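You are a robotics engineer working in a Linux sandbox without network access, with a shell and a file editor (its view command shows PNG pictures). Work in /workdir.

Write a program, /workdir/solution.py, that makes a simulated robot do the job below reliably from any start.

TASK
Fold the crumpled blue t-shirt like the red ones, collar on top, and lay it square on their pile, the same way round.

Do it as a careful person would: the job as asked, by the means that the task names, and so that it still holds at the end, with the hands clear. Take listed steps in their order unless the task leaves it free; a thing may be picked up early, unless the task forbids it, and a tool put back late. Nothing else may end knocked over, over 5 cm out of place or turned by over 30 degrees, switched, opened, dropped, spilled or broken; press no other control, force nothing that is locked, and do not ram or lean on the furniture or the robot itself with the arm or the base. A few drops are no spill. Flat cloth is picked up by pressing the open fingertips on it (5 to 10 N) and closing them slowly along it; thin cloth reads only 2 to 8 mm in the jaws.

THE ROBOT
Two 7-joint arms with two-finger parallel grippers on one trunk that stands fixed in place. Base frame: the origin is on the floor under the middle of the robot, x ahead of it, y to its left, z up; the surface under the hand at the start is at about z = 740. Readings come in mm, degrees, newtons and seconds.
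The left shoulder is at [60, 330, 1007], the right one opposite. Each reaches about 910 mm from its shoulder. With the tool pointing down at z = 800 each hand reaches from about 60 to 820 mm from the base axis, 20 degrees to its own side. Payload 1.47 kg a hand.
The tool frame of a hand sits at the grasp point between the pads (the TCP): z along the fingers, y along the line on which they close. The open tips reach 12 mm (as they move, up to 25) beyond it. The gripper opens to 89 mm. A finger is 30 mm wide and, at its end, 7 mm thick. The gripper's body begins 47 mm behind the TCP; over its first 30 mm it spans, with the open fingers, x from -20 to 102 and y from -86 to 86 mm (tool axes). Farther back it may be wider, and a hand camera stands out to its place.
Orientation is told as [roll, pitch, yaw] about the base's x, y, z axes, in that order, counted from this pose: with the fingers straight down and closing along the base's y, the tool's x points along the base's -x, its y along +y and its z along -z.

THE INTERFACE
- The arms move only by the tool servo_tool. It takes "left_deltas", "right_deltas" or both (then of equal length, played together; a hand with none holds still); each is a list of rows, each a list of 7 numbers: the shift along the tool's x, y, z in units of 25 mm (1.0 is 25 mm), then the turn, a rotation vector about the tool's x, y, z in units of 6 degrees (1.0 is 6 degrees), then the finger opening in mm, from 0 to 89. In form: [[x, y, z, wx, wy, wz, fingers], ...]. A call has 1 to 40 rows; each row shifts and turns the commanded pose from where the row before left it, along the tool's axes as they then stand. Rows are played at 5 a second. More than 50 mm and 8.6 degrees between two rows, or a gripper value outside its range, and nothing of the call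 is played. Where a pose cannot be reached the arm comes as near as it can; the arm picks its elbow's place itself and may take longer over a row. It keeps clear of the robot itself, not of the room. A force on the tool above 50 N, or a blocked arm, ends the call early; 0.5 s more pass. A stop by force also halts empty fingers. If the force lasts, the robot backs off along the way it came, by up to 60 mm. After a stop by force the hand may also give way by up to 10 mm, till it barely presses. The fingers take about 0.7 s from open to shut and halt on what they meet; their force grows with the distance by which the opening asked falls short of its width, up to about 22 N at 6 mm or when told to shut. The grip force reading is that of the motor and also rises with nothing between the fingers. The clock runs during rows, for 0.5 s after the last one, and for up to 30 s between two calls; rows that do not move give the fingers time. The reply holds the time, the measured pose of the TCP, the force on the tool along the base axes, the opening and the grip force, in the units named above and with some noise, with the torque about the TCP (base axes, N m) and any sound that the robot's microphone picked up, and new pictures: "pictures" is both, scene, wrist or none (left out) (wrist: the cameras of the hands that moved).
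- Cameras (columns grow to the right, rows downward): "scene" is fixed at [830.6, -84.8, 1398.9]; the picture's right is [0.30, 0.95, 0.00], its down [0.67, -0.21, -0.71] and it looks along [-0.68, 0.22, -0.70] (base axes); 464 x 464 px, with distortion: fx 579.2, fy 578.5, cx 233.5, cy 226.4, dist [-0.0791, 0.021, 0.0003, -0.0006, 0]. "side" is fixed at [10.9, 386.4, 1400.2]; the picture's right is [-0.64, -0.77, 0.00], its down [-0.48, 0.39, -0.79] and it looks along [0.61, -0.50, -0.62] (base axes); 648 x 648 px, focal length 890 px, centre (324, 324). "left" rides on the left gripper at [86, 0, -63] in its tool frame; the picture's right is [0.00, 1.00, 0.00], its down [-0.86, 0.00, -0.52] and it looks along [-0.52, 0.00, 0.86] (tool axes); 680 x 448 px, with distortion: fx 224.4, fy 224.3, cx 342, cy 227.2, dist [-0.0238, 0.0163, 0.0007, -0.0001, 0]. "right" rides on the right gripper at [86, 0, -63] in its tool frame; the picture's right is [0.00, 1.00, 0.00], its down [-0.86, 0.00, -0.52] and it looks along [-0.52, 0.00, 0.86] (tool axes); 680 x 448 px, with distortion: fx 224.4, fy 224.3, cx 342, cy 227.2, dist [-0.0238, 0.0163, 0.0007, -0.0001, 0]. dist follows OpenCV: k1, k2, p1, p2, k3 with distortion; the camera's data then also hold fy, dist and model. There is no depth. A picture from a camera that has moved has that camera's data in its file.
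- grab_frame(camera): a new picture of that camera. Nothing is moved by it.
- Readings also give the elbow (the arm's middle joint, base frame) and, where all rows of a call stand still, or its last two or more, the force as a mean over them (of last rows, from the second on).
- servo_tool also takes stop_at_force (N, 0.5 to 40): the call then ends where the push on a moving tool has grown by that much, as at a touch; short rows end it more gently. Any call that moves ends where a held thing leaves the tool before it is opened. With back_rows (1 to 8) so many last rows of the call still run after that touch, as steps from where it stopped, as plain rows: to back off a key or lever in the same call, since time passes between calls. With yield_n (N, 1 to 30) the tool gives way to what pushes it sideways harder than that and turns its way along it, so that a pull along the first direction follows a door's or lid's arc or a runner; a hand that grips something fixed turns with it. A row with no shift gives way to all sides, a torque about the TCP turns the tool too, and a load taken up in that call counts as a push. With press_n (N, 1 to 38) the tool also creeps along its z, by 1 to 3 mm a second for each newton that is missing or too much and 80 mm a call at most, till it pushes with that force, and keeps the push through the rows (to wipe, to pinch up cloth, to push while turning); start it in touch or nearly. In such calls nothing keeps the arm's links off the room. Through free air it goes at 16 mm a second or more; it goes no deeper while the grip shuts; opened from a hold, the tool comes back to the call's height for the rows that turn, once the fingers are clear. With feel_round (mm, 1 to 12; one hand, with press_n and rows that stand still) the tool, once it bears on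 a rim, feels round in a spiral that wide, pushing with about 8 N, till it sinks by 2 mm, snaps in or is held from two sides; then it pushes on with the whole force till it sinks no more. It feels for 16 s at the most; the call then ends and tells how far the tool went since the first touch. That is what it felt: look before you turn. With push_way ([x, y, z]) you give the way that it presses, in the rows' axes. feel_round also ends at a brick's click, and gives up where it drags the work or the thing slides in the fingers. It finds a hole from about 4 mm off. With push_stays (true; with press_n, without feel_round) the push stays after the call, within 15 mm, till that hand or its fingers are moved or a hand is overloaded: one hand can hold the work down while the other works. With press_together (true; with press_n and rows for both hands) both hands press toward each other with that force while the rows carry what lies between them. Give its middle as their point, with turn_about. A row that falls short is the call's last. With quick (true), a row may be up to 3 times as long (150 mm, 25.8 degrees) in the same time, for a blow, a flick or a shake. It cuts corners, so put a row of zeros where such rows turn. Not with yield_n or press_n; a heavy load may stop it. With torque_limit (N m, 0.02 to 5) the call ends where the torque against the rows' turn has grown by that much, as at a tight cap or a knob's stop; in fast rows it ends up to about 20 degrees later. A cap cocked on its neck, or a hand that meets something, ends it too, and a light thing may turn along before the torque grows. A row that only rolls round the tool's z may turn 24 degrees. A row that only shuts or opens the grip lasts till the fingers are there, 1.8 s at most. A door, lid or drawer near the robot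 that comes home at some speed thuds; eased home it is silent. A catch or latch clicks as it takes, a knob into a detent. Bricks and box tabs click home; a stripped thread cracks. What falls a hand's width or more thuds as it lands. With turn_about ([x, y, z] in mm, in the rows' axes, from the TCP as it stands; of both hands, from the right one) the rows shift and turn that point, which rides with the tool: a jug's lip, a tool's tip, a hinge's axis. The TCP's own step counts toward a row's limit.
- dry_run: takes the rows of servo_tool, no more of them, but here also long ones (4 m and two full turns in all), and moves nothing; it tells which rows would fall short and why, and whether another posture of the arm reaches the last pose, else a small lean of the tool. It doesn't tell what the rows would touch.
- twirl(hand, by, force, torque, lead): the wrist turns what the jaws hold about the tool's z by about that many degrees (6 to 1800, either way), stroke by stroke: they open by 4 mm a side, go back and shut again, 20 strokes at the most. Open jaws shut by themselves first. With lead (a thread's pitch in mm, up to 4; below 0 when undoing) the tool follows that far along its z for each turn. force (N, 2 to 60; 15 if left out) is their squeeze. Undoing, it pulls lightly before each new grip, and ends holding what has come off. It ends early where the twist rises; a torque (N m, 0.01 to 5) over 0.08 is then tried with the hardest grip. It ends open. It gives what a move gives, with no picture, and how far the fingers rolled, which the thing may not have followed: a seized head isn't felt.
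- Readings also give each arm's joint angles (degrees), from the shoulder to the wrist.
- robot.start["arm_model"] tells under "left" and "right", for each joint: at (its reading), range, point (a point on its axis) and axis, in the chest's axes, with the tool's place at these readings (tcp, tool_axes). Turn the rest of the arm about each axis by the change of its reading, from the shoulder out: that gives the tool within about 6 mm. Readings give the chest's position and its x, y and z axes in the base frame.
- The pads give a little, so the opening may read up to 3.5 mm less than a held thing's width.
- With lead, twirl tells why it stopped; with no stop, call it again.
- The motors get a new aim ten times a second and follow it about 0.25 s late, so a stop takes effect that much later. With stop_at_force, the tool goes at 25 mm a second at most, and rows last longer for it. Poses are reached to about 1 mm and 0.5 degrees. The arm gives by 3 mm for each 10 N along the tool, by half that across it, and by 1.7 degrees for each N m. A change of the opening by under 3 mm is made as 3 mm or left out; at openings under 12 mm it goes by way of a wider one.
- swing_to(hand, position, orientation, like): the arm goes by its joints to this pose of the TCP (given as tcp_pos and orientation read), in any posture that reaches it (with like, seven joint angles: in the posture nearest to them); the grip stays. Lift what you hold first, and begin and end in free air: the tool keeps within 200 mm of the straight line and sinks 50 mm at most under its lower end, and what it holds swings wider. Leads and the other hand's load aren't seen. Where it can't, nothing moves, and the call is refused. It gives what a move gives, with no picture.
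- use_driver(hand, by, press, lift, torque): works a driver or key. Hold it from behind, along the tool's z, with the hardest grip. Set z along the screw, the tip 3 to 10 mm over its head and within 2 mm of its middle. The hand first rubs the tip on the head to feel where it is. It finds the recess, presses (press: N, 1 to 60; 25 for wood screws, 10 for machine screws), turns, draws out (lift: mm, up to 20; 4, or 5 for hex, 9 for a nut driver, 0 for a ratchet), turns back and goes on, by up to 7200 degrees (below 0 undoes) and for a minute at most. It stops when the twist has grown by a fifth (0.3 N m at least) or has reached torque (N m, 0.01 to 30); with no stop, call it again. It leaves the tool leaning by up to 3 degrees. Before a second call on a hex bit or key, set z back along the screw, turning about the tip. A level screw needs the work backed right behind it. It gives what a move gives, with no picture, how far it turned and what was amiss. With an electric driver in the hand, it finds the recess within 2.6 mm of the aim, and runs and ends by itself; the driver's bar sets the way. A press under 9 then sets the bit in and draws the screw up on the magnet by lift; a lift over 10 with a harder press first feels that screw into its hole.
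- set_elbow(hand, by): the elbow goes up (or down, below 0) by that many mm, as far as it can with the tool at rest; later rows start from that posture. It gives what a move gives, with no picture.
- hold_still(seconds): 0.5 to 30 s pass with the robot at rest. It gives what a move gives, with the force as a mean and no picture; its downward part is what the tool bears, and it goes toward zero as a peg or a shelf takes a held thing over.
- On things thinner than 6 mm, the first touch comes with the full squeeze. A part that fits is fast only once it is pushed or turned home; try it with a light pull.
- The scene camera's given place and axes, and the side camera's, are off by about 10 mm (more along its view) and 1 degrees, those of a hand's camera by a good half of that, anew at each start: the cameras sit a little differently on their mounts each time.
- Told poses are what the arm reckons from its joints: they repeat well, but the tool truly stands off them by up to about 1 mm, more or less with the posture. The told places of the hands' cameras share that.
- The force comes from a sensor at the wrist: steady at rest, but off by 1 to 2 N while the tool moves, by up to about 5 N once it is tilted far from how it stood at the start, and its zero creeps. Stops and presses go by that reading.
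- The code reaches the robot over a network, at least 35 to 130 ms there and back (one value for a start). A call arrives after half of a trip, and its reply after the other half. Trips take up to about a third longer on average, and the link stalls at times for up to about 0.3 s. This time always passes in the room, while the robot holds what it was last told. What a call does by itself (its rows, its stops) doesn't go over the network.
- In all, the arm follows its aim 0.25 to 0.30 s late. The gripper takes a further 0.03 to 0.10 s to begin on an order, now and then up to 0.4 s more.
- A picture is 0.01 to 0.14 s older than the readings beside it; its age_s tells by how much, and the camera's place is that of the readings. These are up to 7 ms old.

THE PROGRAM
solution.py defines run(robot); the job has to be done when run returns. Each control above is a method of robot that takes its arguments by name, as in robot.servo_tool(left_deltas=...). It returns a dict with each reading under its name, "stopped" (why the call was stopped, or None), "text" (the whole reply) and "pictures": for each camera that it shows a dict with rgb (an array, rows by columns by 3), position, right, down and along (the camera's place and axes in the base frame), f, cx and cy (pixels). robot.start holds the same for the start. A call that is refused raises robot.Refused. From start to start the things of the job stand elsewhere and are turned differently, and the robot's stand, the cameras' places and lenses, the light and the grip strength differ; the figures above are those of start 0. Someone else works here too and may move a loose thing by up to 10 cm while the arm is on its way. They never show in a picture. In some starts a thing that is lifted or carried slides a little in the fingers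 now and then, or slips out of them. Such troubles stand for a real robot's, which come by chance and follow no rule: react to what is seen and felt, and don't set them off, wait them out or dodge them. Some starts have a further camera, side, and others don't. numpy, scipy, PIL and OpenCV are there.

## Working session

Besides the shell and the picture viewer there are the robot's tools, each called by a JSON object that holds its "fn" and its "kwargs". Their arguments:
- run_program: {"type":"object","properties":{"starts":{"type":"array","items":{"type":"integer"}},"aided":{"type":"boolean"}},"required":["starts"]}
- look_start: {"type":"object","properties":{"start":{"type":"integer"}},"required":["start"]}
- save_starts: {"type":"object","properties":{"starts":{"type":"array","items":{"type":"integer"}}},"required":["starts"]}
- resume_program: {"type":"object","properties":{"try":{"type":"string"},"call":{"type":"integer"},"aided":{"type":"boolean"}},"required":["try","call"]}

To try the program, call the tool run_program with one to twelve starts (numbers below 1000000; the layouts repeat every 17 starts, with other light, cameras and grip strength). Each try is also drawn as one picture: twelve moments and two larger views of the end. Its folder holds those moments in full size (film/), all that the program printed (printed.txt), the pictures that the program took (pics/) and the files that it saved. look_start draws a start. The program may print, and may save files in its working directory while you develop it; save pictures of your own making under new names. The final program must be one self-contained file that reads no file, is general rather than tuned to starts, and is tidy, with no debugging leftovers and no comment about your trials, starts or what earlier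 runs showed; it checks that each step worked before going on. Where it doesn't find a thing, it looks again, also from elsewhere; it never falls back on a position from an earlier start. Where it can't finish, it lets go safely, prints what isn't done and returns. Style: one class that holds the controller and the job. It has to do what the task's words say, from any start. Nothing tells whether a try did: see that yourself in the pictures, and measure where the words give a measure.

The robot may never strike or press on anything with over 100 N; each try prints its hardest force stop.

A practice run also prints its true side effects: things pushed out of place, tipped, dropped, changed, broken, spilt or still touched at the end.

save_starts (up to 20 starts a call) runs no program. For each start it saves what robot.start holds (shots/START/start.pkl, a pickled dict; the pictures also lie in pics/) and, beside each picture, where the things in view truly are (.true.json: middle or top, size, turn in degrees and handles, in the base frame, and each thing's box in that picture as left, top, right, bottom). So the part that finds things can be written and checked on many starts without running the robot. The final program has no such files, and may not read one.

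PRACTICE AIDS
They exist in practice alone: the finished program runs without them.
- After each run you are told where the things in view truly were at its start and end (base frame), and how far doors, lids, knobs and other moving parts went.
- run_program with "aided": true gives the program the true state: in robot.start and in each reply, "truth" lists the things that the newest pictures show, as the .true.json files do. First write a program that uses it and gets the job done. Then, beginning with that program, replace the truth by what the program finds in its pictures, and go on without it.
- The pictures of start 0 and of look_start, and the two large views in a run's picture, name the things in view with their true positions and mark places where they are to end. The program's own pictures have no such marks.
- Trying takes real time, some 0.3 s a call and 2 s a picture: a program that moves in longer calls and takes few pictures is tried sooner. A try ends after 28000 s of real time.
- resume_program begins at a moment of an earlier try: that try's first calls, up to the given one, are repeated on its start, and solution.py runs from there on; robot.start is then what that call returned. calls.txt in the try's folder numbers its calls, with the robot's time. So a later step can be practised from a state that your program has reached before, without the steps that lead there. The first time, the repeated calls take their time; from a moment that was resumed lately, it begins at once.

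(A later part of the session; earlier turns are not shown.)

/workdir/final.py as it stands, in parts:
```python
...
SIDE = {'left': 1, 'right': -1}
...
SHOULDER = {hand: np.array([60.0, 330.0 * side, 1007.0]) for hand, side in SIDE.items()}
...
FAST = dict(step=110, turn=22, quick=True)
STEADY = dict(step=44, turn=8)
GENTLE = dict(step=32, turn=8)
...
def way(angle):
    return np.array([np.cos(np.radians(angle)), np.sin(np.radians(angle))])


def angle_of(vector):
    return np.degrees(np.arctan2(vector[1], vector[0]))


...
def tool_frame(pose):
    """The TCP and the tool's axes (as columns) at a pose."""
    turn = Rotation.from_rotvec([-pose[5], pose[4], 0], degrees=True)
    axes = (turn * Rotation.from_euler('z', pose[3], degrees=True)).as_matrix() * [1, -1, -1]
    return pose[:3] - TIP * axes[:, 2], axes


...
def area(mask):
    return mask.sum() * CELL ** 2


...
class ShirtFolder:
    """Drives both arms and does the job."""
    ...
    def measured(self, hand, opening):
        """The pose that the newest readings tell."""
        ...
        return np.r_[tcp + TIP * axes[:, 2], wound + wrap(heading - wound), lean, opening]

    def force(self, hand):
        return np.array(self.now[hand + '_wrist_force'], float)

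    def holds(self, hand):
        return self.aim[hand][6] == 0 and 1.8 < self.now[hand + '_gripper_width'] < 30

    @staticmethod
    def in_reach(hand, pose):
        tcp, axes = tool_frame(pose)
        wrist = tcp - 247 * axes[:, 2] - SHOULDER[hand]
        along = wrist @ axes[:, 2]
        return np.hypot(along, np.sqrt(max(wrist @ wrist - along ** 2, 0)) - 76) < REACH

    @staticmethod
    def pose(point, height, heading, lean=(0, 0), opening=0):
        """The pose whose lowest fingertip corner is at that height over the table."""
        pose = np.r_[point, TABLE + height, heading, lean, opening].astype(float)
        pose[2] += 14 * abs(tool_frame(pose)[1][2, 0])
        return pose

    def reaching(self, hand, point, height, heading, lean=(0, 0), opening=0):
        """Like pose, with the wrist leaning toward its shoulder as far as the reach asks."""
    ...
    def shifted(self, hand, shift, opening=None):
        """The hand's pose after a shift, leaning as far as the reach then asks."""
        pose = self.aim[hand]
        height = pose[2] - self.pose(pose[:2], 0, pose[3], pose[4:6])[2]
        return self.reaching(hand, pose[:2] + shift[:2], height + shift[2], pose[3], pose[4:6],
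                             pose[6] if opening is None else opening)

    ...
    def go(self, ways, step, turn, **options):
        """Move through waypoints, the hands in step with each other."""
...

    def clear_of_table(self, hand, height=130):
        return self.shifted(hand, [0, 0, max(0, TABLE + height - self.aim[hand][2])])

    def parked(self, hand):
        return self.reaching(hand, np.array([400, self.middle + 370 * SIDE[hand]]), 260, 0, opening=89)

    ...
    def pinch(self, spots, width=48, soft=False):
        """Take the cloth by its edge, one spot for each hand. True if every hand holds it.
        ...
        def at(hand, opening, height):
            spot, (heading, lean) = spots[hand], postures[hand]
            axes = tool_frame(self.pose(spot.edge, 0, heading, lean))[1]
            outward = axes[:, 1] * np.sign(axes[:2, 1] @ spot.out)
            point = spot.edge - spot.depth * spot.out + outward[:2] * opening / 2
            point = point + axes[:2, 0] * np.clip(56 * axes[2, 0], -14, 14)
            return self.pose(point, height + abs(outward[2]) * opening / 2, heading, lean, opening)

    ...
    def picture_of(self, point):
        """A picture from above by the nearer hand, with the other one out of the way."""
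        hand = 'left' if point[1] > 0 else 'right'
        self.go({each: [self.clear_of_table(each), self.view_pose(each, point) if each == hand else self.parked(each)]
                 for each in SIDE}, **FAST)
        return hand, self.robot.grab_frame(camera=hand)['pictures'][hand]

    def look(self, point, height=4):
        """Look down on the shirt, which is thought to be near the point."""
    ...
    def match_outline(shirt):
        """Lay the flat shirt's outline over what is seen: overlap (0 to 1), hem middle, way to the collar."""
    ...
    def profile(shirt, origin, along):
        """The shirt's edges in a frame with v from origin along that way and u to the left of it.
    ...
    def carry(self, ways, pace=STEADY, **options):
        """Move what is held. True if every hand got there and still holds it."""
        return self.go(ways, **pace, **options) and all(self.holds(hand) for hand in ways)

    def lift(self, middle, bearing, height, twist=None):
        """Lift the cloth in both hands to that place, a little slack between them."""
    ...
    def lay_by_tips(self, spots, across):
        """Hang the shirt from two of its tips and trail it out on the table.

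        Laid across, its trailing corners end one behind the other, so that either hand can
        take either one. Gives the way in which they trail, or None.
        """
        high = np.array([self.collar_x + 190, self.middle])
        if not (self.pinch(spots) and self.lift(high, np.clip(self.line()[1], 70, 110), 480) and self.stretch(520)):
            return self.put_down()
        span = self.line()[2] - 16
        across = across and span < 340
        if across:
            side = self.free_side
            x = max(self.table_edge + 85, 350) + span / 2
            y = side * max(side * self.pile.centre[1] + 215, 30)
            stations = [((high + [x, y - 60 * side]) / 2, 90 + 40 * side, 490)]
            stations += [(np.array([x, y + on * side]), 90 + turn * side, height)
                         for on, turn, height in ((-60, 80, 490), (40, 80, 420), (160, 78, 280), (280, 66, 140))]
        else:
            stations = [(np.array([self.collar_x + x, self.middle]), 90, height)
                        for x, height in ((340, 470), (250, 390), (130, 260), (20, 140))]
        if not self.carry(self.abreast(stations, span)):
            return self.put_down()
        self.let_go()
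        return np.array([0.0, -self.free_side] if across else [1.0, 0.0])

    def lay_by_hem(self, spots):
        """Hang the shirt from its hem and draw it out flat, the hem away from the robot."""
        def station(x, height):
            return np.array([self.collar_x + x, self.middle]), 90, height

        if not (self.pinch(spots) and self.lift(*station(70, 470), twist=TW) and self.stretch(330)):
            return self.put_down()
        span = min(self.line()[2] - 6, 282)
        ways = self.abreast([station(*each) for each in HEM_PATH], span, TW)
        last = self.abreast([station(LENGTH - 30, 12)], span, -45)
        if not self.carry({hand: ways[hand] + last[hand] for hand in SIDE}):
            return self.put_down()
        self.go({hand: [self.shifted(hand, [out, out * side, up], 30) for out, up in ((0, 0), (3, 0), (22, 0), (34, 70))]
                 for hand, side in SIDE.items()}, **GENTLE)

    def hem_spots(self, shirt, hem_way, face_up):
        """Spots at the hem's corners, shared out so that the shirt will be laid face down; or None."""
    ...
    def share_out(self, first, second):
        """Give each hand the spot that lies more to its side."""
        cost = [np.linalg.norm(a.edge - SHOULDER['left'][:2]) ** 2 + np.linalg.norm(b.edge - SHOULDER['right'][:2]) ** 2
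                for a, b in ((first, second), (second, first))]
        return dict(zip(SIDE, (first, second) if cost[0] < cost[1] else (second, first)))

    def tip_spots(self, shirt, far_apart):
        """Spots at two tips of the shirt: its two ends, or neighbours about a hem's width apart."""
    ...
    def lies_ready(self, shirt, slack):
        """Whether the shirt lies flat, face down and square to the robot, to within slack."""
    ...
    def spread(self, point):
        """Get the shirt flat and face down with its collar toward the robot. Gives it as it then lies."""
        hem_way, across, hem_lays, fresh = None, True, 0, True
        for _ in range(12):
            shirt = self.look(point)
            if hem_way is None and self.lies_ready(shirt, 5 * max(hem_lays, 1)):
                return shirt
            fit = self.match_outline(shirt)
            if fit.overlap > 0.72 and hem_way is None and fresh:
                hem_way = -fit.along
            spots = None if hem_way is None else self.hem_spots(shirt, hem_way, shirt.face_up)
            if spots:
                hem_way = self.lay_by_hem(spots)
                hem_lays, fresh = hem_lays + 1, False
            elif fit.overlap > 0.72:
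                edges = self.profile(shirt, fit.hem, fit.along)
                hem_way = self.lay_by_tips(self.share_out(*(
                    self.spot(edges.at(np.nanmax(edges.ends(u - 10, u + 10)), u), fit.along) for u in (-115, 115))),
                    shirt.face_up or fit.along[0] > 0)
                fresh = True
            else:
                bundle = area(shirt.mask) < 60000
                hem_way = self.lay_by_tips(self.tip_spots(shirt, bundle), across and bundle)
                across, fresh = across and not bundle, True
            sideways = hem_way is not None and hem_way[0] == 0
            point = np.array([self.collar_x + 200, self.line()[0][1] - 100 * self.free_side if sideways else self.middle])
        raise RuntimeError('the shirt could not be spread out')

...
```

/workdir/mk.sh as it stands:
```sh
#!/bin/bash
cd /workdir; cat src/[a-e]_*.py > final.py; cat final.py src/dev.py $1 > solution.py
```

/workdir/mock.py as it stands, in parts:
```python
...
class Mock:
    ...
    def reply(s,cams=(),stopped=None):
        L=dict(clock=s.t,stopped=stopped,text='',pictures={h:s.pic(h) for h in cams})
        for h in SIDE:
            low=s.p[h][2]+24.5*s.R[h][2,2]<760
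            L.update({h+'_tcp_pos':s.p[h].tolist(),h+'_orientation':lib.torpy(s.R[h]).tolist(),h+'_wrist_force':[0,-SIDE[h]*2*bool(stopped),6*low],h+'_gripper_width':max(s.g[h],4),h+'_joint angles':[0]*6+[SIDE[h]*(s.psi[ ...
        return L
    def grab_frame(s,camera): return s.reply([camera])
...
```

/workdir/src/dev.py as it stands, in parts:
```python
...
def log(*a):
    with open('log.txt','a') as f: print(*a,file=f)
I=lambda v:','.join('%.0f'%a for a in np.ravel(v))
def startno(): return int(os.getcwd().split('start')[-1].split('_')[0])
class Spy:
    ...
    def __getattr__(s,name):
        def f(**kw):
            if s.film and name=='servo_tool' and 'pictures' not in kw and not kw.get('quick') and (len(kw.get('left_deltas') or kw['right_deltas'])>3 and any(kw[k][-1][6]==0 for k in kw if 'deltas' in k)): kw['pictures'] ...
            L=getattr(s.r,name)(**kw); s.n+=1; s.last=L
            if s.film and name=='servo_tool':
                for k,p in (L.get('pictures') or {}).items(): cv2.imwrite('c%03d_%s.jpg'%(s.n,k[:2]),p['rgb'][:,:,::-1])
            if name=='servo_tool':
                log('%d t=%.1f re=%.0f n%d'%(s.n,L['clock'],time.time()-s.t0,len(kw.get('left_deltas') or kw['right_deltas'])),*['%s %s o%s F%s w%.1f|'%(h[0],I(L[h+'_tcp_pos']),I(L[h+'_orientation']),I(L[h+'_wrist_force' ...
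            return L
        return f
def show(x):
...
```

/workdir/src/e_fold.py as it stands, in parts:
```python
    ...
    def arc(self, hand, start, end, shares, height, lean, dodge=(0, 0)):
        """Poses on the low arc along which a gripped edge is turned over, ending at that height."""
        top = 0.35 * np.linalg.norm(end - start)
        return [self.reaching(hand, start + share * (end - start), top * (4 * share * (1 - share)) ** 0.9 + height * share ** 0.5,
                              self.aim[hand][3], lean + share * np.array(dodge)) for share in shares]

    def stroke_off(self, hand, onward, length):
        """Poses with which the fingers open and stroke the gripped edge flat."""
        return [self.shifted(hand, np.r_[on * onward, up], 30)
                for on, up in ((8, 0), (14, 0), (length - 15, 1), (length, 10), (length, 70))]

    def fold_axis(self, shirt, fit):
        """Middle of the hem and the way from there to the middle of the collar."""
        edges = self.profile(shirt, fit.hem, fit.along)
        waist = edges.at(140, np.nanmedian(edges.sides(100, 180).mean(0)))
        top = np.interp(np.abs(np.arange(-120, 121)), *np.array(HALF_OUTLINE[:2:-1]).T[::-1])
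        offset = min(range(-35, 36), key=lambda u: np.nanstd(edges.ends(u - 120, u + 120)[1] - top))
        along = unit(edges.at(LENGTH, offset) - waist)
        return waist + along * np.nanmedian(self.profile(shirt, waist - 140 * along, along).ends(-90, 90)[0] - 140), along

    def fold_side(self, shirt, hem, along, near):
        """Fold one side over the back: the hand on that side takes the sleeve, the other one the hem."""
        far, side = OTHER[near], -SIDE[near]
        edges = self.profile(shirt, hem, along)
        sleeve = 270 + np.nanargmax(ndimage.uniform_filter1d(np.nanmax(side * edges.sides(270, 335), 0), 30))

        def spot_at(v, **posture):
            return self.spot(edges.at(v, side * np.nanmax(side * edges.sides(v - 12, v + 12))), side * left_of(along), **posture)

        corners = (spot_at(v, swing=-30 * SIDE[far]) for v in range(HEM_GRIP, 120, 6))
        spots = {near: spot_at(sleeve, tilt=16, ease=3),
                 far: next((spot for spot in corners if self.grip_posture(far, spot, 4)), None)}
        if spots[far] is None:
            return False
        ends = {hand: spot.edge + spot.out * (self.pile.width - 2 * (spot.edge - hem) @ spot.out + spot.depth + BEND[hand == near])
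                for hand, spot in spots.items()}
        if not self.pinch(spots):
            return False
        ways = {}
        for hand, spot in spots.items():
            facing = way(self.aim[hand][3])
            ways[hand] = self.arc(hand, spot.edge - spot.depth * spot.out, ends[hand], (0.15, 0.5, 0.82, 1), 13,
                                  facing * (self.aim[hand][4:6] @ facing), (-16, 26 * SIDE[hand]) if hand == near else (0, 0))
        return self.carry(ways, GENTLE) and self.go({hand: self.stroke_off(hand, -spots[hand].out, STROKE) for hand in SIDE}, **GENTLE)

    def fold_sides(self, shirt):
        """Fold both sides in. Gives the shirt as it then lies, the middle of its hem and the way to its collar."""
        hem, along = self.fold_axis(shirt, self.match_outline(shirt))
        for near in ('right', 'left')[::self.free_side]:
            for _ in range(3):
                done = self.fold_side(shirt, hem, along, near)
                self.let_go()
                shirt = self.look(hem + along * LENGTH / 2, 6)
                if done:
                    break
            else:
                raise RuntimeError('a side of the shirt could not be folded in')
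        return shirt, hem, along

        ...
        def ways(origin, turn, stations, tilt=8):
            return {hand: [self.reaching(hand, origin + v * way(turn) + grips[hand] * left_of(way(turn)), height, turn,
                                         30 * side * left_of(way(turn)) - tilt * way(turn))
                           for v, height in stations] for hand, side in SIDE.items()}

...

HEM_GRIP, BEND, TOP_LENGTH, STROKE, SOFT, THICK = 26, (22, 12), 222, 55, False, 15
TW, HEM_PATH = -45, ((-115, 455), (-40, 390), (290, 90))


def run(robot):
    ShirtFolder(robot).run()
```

View /workdir/v/m.png

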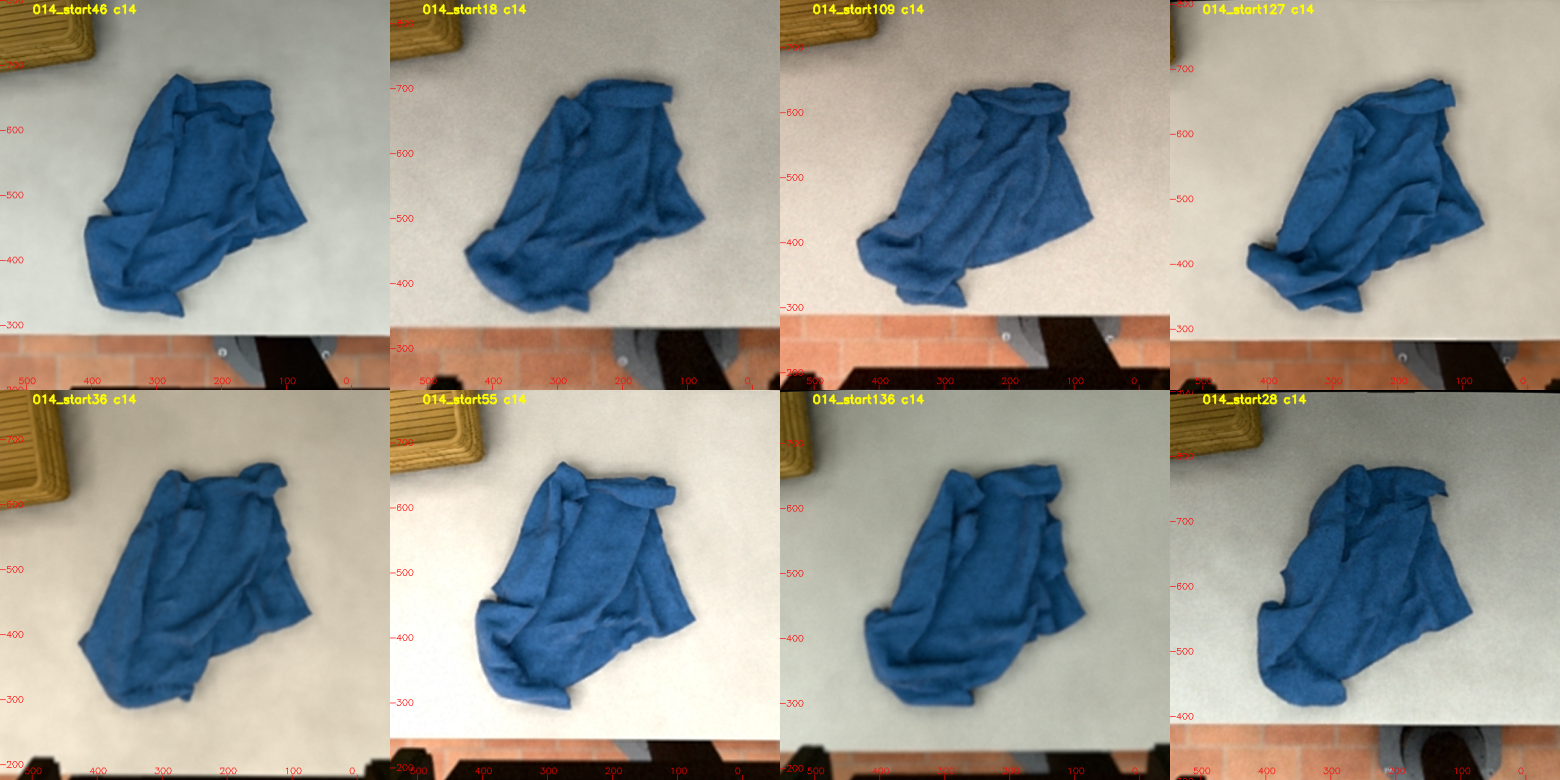

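```bash
cd /workdir && python3 - <<'E'
p='src/e_fold.py'; s=open(p).read()
old=s[s.index("        return self.carry(ways, GENTLE) and self.go({hand: self.stroke_off(hand, -spots[hand].out, STROKE)"):s.index("    def fold_sides(self")]
new='''        if not self.carry(ways, GENTLE, pictures='wrist'):
            return False
        onward = -spots[near].out
        slip = self.slip_off(far, self.aim[far])
        laid = self.reaching(near, ends[near], height, self.aim[near][3], -22 * along * 0 + (-20, 0) + LEAN * onward)
        self.go({far: slip + [self.parked(far)], near: [self.aim[near]] * len(slip) + [self.aim[near]]}, **STEADY) if False else None
        self.go({far: slip + [slip[-1] + np.r_[-60, 130 * SIDE[far], 110, 0, 0, 0, 0]]}, **STEADY)
        return self.carry({near: [laid]}, pictures='wrist') and self.go({near: self.slip_off(near, laid)}, **GENTLE)

'''
new=new.replace("-22 * along * 0 + (-20, 0) + LEAN * onward","LEAN * onward - (16, 0)").replace("        self.go({far: slip + [self.parked(far)], near: [self.aim[near]] * len(slip) + [self.aim[near]]}, **STEADY) if False else None\n","")
s=s.replace(old,new)
old=s[s.index("        ways = {}\n        for hand, spot in spots.items():\n            facing"):s.index("        if not self.carry(ways, GENTLE, pictures='wrist'):\n            return False\n        onward")]
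new='''        ways = {}
        for hand, spot in spots.items():
            facing = way(self.aim[hand][3])
            lean = facing * (self.aim[hand][4:6] @ facing)
            dodge = (-16, 26 * SIDE[hand]) if hand == near else -spot.out * max(0, LEAN + lean @ spot.out)
            ways[hand] = self.arc(hand, spot.edge - spot.depth * spot.out, ends[hand], (0.15, 0.5, 0.82, 1),
                                  height + 8 if hand == near else 14, lean, dodge)
'''
s=s.replace(old,new)
s=s.replace("def fold_side(self, shirt, hem, along, near):","def fold_side(self, shirt, hem, along, near, height):")
s=s.replace("for near in ('right', 'left')[::self.free_side]:","for near, height in zip(('right', 'left')[::self.free_side], (15, 22)):")
s=s.replace("self.fold_side(shirt, hem, along, near)","self.fold_side(shirt, hem, along, near, height)")
s=s.replace("    def fold_axis(",'''    @staticmethod
    def slip_off(hand, pose):
        """Poses with which the leaning fingers open and draw back along themselves."""
        back = -tool_frame(pose)[1][:, 2]
        return [np.r_[pose[:3] + off * back + [0, 0, up], pose[3:6], OPEN] for off, up in ((2, 4), (6, 6), (35, 6), (60, 25))]

    def fold_axis(''')
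s=s.replace("ndimage.uniform_filter1d(np.nanmax(side * edges.sides(270, 335), 0), 30))","ndimage.uniform_filter1d(np.nanmax(side * edges.sides(270, 335), 0), 30) - 0.15 * np.arange(66))")
s=s.replace("HEM_GRIP, BEND, TOP_LENGTH, STROKE, SOFT, THICK = 26, (22, 12), 222, 55, False, 15","HEM_GRIP, BEND, TOP_LENGTH, LEAN, OPEN, SOFT, THICK = 22, (10, 8), 222, 35, 26, False, 15")
s=s.replace("TW, HEM_PATH = -45,","TW, HEM_PATH = -10,")
open(p,'w').write(s)

p='src/d_spread.py'; s=open(p).read()
s=s.replace("def lay_by_hem(self, spots):","def lay_by_hem(self, spots, twist):")
s=s.replace("if not (self.pinch(spots) and self.lift(*station(70, 470), twist=TW)","if not (self.pinch(spots, 54) and self.lift(*station(70, 470), twist)")
s=s.replace("for each in HEM_PATH], span, TW)","for each in HEM_PATH], span, twist)")
old=s[s.index("        hem_way, across, hem_lays, fresh"):s.index("            sideways = hem_way")]
new='''        hem_way, across, hem_lays, held_by = None, True, 0, 'tips'
        for _ in range(TRIES):
            shirt = self.look(point)
            if hem_way is None and self.lies_ready(shirt, 5 * max(hem_lays - 1, 1)):
                return shirt
            fit = self.match_outline(shirt)
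            edges = self.profile(shirt, fit.hem, fit.along)
            lies_open = fit.overlap > 0.72
            if lies_open and hem_way is None and held_by == 'tips':
                hem_way = -fit.along
            spots = None if hem_way is None else self.hem_spots(shirt, hem_way, shirt.face_up)
            if spots:
                hem_way = self.lay_by_hem(spots, TW)
                hem_lays, held_by = hem_lays + 1, 'corners'
            elif lies_open and held_by == 'corners' and not shirt.face_up and fit.along[0] < -0.9:
                hem_way = self.lay_by_hem({
                    hand: self.spot(edges.at(np.nanmin(edges.ends(u - 10, u + 10)), u), -fit.along, depth=30,
                                    heading=-90 * side, swing=30 * side)
                    for hand, side in SIDE.items() for u in [-side * 92]}, -55)
                hem_lays, held_by = hem_lays + 1, 'hem'
            elif lies_open:
                hem_way = self.lay_by_tips(self.share_out(*(
                    self.spot(edges.at(np.nanmax(edges.ends(u - 10, u + 10)), u), fit.along, ease=4) for u in (-115, 115))),
                    shirt.face_up or fit.along[0] > 0)
                held_by = 'tips'
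            else:
                bundle = area(shirt.mask) < 60000
                hem_way = self.lay_by_tips(self.tip_spots(shirt, bundle), across and bundle)
                across, held_by = across and not bundle, 'tips'
'''
s=s.replace(old,new)
s=s.replace("((340, 470), (250, 390), (130, 260), (20, 140))","((370, 460), (330, 350), (170, 210), (0, 140))")
open(p,'w').write(s)

p='src/e_fold.py'; s=open(p).read()
s=s.replace("TW, HEM_PATH = -10,","TRIES = 12\nTW, HEM_PATH = -10,")
open(p,'w').write(s)

p='src/b_ctrl.py'; s=open(p).read()
s=s.replace("    def clear_of_table(",'''    def unwind(self, hand):
        """Swing the arm back into its plain posture if its shoulder joints have wound up against each other."""
        joints, tcp = self.now[hand + '_joint angles'], self.now[hand + '_tcp_pos']
        if abs(joints[2]) > 90:
            bearing = angle_of(tcp - SHOULDER[hand])
            plain = [-SIDE[hand] * bearing, 0, 0, joints[3], 0, 70, SIDE[hand] * (self.aim[hand][3] - bearing)]
            try:
                self.now = self.robot.swing_to(hand=hand, position=list(tcp), like=[float(angle) for angle in plain],
                                               orientation=list(self.now[hand + '_orientation']))
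            except self.robot.Refused:
                return
            self.aim[hand] = self.measured(hand, self.aim[hand][6])

    def clear_of_table(''')
open(p,'w').write(s)
p='src/c_see.py'; s=open(p).read()
s=s.replace("""                 for each in SIDE}, **FAST)
""","""                 for each in SIDE}, **FAST)
        for each in SIDE:
            self.unwind(each)
""")
open(p,'w').write(s)

p='src/dev.py'; s=open(p).read()
s=s.replace("            return L\n        return f","""            if name in('grab_frame','swing_to'): log('  J',name,s.n,I(L['left_joint angles']),'|',I(L['right_joint angles']))
            return L
        return f""")
s=s.replace("for k,p in (L.get('pictures') or {}).items(): cv2.imwrite('c%03d_%s.jpg'%(s.n,k[:2]),p['rgb'][:,:,::-1])","""for k,p in (L.get('pictures') or {}).items():
                    cv2.imwrite('c%03d_%s.jpg'%(s.n,k[:2]),p['rgb'][:,:,::-1]); pickle.dump({a:b for a,b in p.items() if a!='rgb'},open('c%03d_%s.cam'%(s.n,k[:2]),'wb'))""")
s=s.replace("def run(robot):\n    try: ShirtFolder(Spy(robot)).run()","""def truth_now(F,h,tag):
    L=F.robot.grab_frame(camera=h); cv2.imwrite('side_%s.png'%tag,L['pictures'][h]['rgb'][::-1,::-1,::-1])
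    for t in L.get('truth') or []:
        if 'blue' in t['name']: log('   SIDE',tag,t['lies_open'],t['top_z'],t['corners'])
def side_view(F,tag):
    P=F.pile.centre+[0,215]
    F.go({'left':[F.reaching('left',P,200,90,(0,30),89),F.reaching('left',P,45,90,(0,30),89)]},**FAST) if False else None
    F.go({'right':[F.clear_of_table('right',220),F.reaching('right',F.pile.centre+[-40,-120],300,0,(0,0),89)],'left':[F.clear_of_table('left',220),F.reaching('left',P,150,90,(0,25),89),F.reaching('left',P,50,90,(0,25),89)]},**FAST)
    truth_now(F,'left',tag)
def after(F): pass
def run(robot):
    try:
        F=ShirtFolder(Spy(robot)); F.run(); after(F)""")
open(p,'w').write(s)
E
cat > v1.py <<'E'
k_=startno()//17
TRIES=4
TW,HEM_PATH=[(-10,HEM_PATH),(20,HEM_PATH),(-10,((-130,450),(-130,365),(-70,340),(290,70)))][k_%3]
LEAN,OPEN=[(35,26),(20,44)][k_//3%2]
def after(F):
    if np.linalg.norm(F.aim['right'][:2]-F.pile.centre)>150: return
    side_view(F,'a')
    if k_%2: return
    w=[]
    for v,u in((-85,-40),(-85,40),(-30,0),(25,0)):
        p=F.pile.centre+[v,u]; w+=[F.pose(p,h,0,(0,0),30) for h in(95,58,58,95)]
    F.go({'left':[F.clear_of_table('left',200),F.parked('left')],'right':[F.clear_of_table('right',200),w[0]]},**FAST); F.go({'right':w},**STEADY)
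    side_view(F,'b')
E
sed -i 's/def slip_off(hand, pose)/def slip_off(pose)/; s/self.slip_off(far, /self.slip_off(/; s/self.slip_off(near, laid)/self.slip_off(laid)/' src/e_fold.py
sed -i "s/h+'_joint angles':\[0\]\*6+/h+'_joint angles':[0.]*6+/" mock.py
./mk.sh v1.py; V=25 python3 mock.py 0 1 2 5 8 11 14 16; tail -5 /tmp/mock_start0/log.txt; sed -n '/def fold_side(/,/def fold_sides/p' final.py
```

```text
fold_sides 74.2 18 off fore l 380,35,818 lean -15,-34 r 595,-34,952 lean -35,-32
fold_sides 74.4 9 off fore l 377,28,837 lean -15,-34 r 595,-34,952 lean -35,-32
fold_sides 74.6 -1 off fore l 373,21,857 lean -15,-34 r 595,-34,952 lean -35,-32
fold_sides 75.4 -8 off fore l 373,21,889 lean -15,-34 r 595,-34,952 lean -35,-32
0 119 ['fold_in_half:right twist-150', 'fold_in_half:right twist-160', 'fold_sides:right lean>50'] {'lay_by_tips': 59, 'lay_by_hem': 50, 'fold_sides': -8, 'fold_in_half': 55, 'lay_on_pile': 43}
fold_sides 58.4 12 fore off l 661,137,956 lean -29,33 r 432,82,850 lean -15,34
fold_sides 59.2 -13 fore off l 661,137,956 lean -29,33 r 432,82,889 lean -15,34
fold_sides 72.8 24 off off l 446,12,788 lean -17,-27 r 646,-81,947 lean -42,-31
fold_sides 73.0 1 off off l 447,9,785 lean -15,-34 r 646,-81,947 lean -42,-31
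fold_sides 73.8 -2 off off l 446,8,790 lean -15,-34 r 646,-81,947 lean -42,-31
fold_sides 74.0 -6 off off l 445,5,795 lean -15,-34 r 646,-81,947 lean -42,-31
fold_sides 74.2 -21 off fore l 438,-11,818 lean -15,-34 r 646,-81,947 lean -42,-31
fold_sides 74.4 -30 off fore l 434,-18,837 lean -15,-34 r 646,-81,947 lean -42,-31
fold_sides 74.6 -39 off fore l 431,-25,857 lean -15,-34 r 646,-81,947 lean -42,-31
fold_sides 75.4 -41 off fore l 431,-25,889 lean -15,-34 r 646,-81,947 lean -42,-31
1 120 ['fold_in_half:left twist140', 'fold_in_half:right twist-150', 'fold_sides:right lean>50'] {'lay_by_tips': 52, 'lay_by_hem': 37, 'fold_sides': -41, 'fold_in_half': 55, 'lay_on_pile': 43}
fold_sides 75.4 15 off fore l 375,-28,889 lean -15,-34 r 608,-84,958 lean -26,-33
2 119 ['after lay_on_pile:left twist140', 'fold_in_half:left twist140', 'fold_in_half:right twist-150'] {'lay_by_tips': 54, 'lay_by_hem': 51, 'fold_sides': 15, 'fold_in_half': 55, 'lay_on_pile': 42}
fold_sides 72.4 14 off off l 402,105,785 lean -15,-34 r 572,18,948 lean -39,-32
fold_sides 73.2 11 off off l 401,104,790 lean -15,-34 r 572,18,948 lean -39,-32
fold_sides 73.4 8 off off l 400,101,796 lean -15,-34 r 572,18,948 lean -39,-32
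fold_sides 73.6 -9 off off l 393,85,818 lean -15,-34 r 572,18,948 lean -39,-32
fold_sides 73.8 -14 off off l 390,78,838 lean -15,-34 r 572,18,948 lean -39,-32
fold_sides 74.0 -17 off fore l 387,71,857 lean -15,-34 r 572,18,948 lean -39,-32
fold_sides 74.8 -11 off fore l 387,71,889 lean -15,-34 r 572,18,948 lean -39,-32
5 119 ['fold_in_half:right twist-150', 'fold_in_half:right twist-160', 'fold_sides:right lean>50'] {'lay_by_tips': 58, 'lay_by_hem': 51, 'fold_sides': -17, 'fold_in_half': 55, 'lay_on_pile': 43}
fold_sides 72.8 18 off off l 402,108,785 lean -15,-34 r 575,17,948 lean -39,-32
fold_sides 73.6 15 off off l 401,107,790 lean -15,-34 r 575,17,948 lean -39,-32
fold_sides 73.8 12 off off l 400,105,796 lean -15,-34 r 575,17,948 lean -39,-32
fold_sides 74.0 -5 off off l 393,89,818 lean -15,-34 r 575,17,948 lean -39,-32
fold_sides 74.2 -9 off off l 389,81,837 lean -15,-34 r 575,17,948 lean -39,-32
fold_sides 74.4 -13 off fore l 386,74,857 lean -15,-34 r 575,17,948 lean -39,-32
fold_sides 75.2 -8 off fore l 386,74,889 lean -15,-34 r 575,17,948 lean -39,-32
8 119 ['fold_in_half:right twist-150', 'fold_in_half:right twist-160', 'fold_sides:right lean>50'] {'lay_by_tips': 58, 'lay_by_hem': 49, 'fold_sides': -13, 'fold_in_half': 55, 'lay_on_pile': 42}
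fold_sides 55.4 -3 off off l 670,108,944 lean -45,30 r 498,18,781 lean -17,27
fold_sides 55.6 -25 off off l 670,108,944 lean -45,30 r 499,21,778 lean -15,34
fold_sides 56.4 -29 off off l 670,108,944 lean -45,30 r 498,22,783 lean -15,34
fold_sides 56.6 -33 off off l 670,108,944 lean -45,30 r 497,24,788 lean -15,34
fold_sides 56.8 -54 off off l 670,108,944 lean -45,30 r 489,41,811 lean -15,34
fold_sides 57.0 -61 fore off l 670,108,944 lean -45,30 r 486,48,830 lean -15,34
fold_sides 57.2 -66 fore off l 670,108,944 lean -45,30 r 483,55,850 lean -15,34
fold_sides 58.0 -50 fore off l 670,108,944 lean -45,30 r 483,55,889 lean -15,34
fold_sides 58.2 24 off off l 648,87,994 lean -40,25 r 466,-30,917 lean -12,28
fold_sides 71.8 -3 off off l 497,-15,788 lean -17,-27 r 670,-106,944 lean -44,-30
fold_sides 72.0 -27 off off l 498,-18,785 lean -15,-34 r 670,-106,944 lean -44,-30
fold_sides 72.8 -31 off off l 497,-19,790 lean -15,-34 r 670,-106,944 lean -44,-30
fold_sides 73.0 -35 off off l 496,-21,796 lean -15,-34 r 670,-106,944 lean -44,-30
fold_sides 73.2 -52 off off l 489,-38,818 lean -15,-34 r 670,-106,944 lean -44,-30
fold_sides 73.4 -59 off fore l 485,-45,837 lean -15,-34 r 670,-106,944 lean -44,-30
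fold_sides 73.6 -63 off fore l 482,-52,857 lean -15,-34 r 670,-106,944 lean -44,-30
fold_sides 74.4 -49 off fore l 482,-52,889 lean -15,-34 r 670,-106,944 lean -44,-30
fold_sides 74.6 15 body body l 502,-39,965 lean -15,-26 r 601,-173,966 lean -35,-24
11 120 ['fold_in_half:left twist140', 'fold_in_half:right twist-150', 'fold_sides:left lean>50', 'fold_sides:right lean>50', 'lay_by_hem:left far640'] {'lay_by_tips': 42, 'fold_sides': -66, 'fold_in_half': 55, 'lay_on_pile': 42}
fold_sides 58.8 13 fore off l 657,111,954 lean -32,33 r 437,48,830 lean -15,34
fold_sides 59.0 -1 fore off l 657,111,954 lean -32,33 r 434,55,850 lean -15,34
fold_sides 59.8 -22 fore off l 657,111,954 lean -32,33 r 434,55,889 lean -15,34
fold_sides 74.8 23 off fore l 440,-37,818 lean -15,-34 r 657,-109,954 lean -32,-33
fold_sides 75.0 10 off fore l 437,-45,837 lean -15,-34 r 657,-109,954 lean -32,-33
fold_sides 75.2 -4 off fore l 434,-52,857 lean -15,-34 r 657,-109,954 lean -32,-33
fold_sides 76.0 -20 off fore l 434,-52,889 lean -15,-34 r 657,-109,954 lean -32,-33
14 121 ['after lay_on_pile:left lean>50', 'fold_in_half:left twist140', 'fold_in_half:right twist-150', 'lay_on_pile:left lean>50'] {'lay_by_tips': 52, 'lay_by_hem': 36, 'fold_sides': -22, 'fold_in_half': 55, 'lay_on_pile': 42}
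16 121 ['after lay_on_pile:left twist140', 'fold_in_half:left twist140', 'fold_in_half:right twist-150'] {'lay_by_tips': 50, 'lay_by_hem': 50, 'fold_sides': 34, 'fold_in_half': 55, 'lay_on_pile': 42}
  J grab_frame 59 0,0,0,0,0,0,148 | 0,0,0,0,0,0,-34
60 t=113.8 re=4 n8 l 400,370,1024 o-0,-0,180 F0,0,0 w89.0| r 290,-435,860 o0,0,180 F0,0,0 w30.0| 
61 t=118.2 re=4 n19 r 400,-395,860 o0,0,180 F0,0,0 w30.0| 
62 t=120.6 re=4 n9 l 375,-170,818 o0,-25,-90 F0,0,0 w89.0| r 335,-515,1064 o0,0,180 F0,0,0 w89.0| 
  J grab_frame 63 0,0,0,0,0,0,148 | 0,0,0,0,0,0,-34
    def fold_side(self, shirt, hem, along, near, height):
        """Fold one side over the back: the hand on that side takes the sleeve, the other one the hem."""
        far, side = OTHER[near], -SIDE[near]
        edges = self.profile(shirt, hem, along)
        sleeve = 270 + np.nanargmax(ndimage.uniform_filter1d(np.nanmax(side * edges.sides(270, 335), 0), 30) - 0.15 * np.arange(66))

        def spot_at(v, **posture):
            return self.spot(edges.at(v, side * np.nanmax(side * edges.sides(v - 12, v + 12))), side * left_of(along), **posture)

        corners = (spot_at(v, swing=-30 * SIDE[far]) for v in range(HEM_GRIP, 120, 6))
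        spots = {near: spot_at(sleeve, tilt=16, ease=3),
                 far: next((spot for spot in corners if self.grip_posture(far, spot, 4)), None)}
        if spots[far] is None:
            return False
        ends = {hand: spot.edge + spot.out * (self.pile.width - 2 * (spot.edge - hem) @ spot.out + spot.depth + BEND[hand == near])
                for hand, spot in spots.items()}
        if not self.pinch(spots):
            return False
        ways = {}
        for hand, spot in spots.items():
            facing = way(self.aim[hand][3])
            lean = facing * (self.aim[hand][4:6] @ facing)
            dodge = (-16, 26 * SIDE[hand]) if hand == near else -spot.out * max(0, LEAN + lean @ spot.out)
            ways[hand] = self.arc(hand, spot.edge - spot.depth * spot.out, ends[hand], (0.15, 0.5, 0.82, 1),
                                  height + 8 if hand == near else 14, lean, dodge)
        if not self.carry(ways, GENTLE, pictures='wrist'):
            return False
        onward = -spots[near].out
        slip = self.slip_off(self.aim[far])
        laid = self.reaching(near, ends[near], height, self.aim[near][3], LEAN * onward - (16, 0))
        self.go({far: slip + [slip[-1] + np.r_[-60, 130 * SIDE[far], 110, 0, 0, 0, 0]]}, **STEADY)
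        return self.carry({near: [laid]}, pictures='wrist') and self.go({near: self.slip_off(laid)}, **GENTLE)

    def fold_sides(self, shirt):
```

```bash
cd /workdir && python3 - <<'E'
p='src/e_fold.py'; s=open(p).read()
old=s[s.index("        onward = -spots[near].out\n"):s.index("        return self.carry({near: [laid]}")]
new='''        self.go({far: self.slip_off(self.aim[far])}, **STEADY)
        self.go({far: [self.shifted(far, [0, 200 * SIDE[far], 110]), self.parked(far) + [0, 50 * SIDE[far], 0, 0, 0, 0, 0]]}, **FAST)
        laid = self.reaching(near, ends[near], height, self.aim[near][3], -LEAN * spots[near].out - (16, 0))
'''
s=s.replace(old,new)
open(p,'w').write(s)
E
./mk.sh v1.py; V=25 python3 mock.py 0 1 2 5 8 11 14 16
```

```text
0 121 ['fold_in_half:right twist-150', 'fold_in_half:right twist-160', 'fold_sides:right lean>50'] {'lay_by_tips': 59, 'lay_by_hem': 50, 'fold_in_half': 55, 'lay_on_pile': 43}
1 122 ['fold_in_half:left twist140', 'fold_in_half:right twist-150', 'fold_sides:right lean>50'] {'lay_by_tips': 52, 'lay_by_hem': 37, 'fold_sides': 63, 'fold_in_half': 55, 'lay_on_pile': 43}
2 121 ['after lay_on_pile:left twist140', 'fold_in_half:left twist140', 'fold_in_half:right twist-150'] {'lay_by_tips': 54, 'lay_by_hem': 51, 'fold_in_half': 55, 'lay_on_pile': 42}
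5 121 ['fold_in_half:right twist-150', 'fold_in_half:right twist-160', 'fold_sides:right lean>50'] {'lay_by_tips': 58, 'lay_by_hem': 51, 'fold_in_half': 55, 'lay_on_pile': 43}
8 121 ['fold_in_half:right twist-150', 'fold_in_half:right twist-160', 'fold_sides:right lean>50'] {'lay_by_tips': 58, 'lay_by_hem': 49, 'fold_in_half': 55, 'lay_on_pile': 42}
11 122 ['fold_in_half:left twist140', 'fold_in_half:right twist-150', 'fold_sides:left lean>50', 'fold_sides:right lean>50', 'lay_by_hem:left far640'] {'lay_by_tips': 42, 'fold_sides': 40, 'fold_in_half': 55, 'lay_on_pile': 42}
14 123 ['after lay_on_pile:left lean>50', 'fold_in_half:left twist140', 'fold_in_half:right twist-150', 'lay_on_pile:left lean>50'] {'lay_by_tips': 52, 'lay_by_hem': 36, 'fold_in_half': 55, 'lay_on_pile': 42}
16 123 ['after lay_on_pile:left twist140', 'fold_in_half:left twist140', 'fold_in_half:right twist-150'] {'lay_by_tips': 50, 'lay_by_hem': 50, 'fold_in_half': 55, 'lay_on_pile': 42}
```

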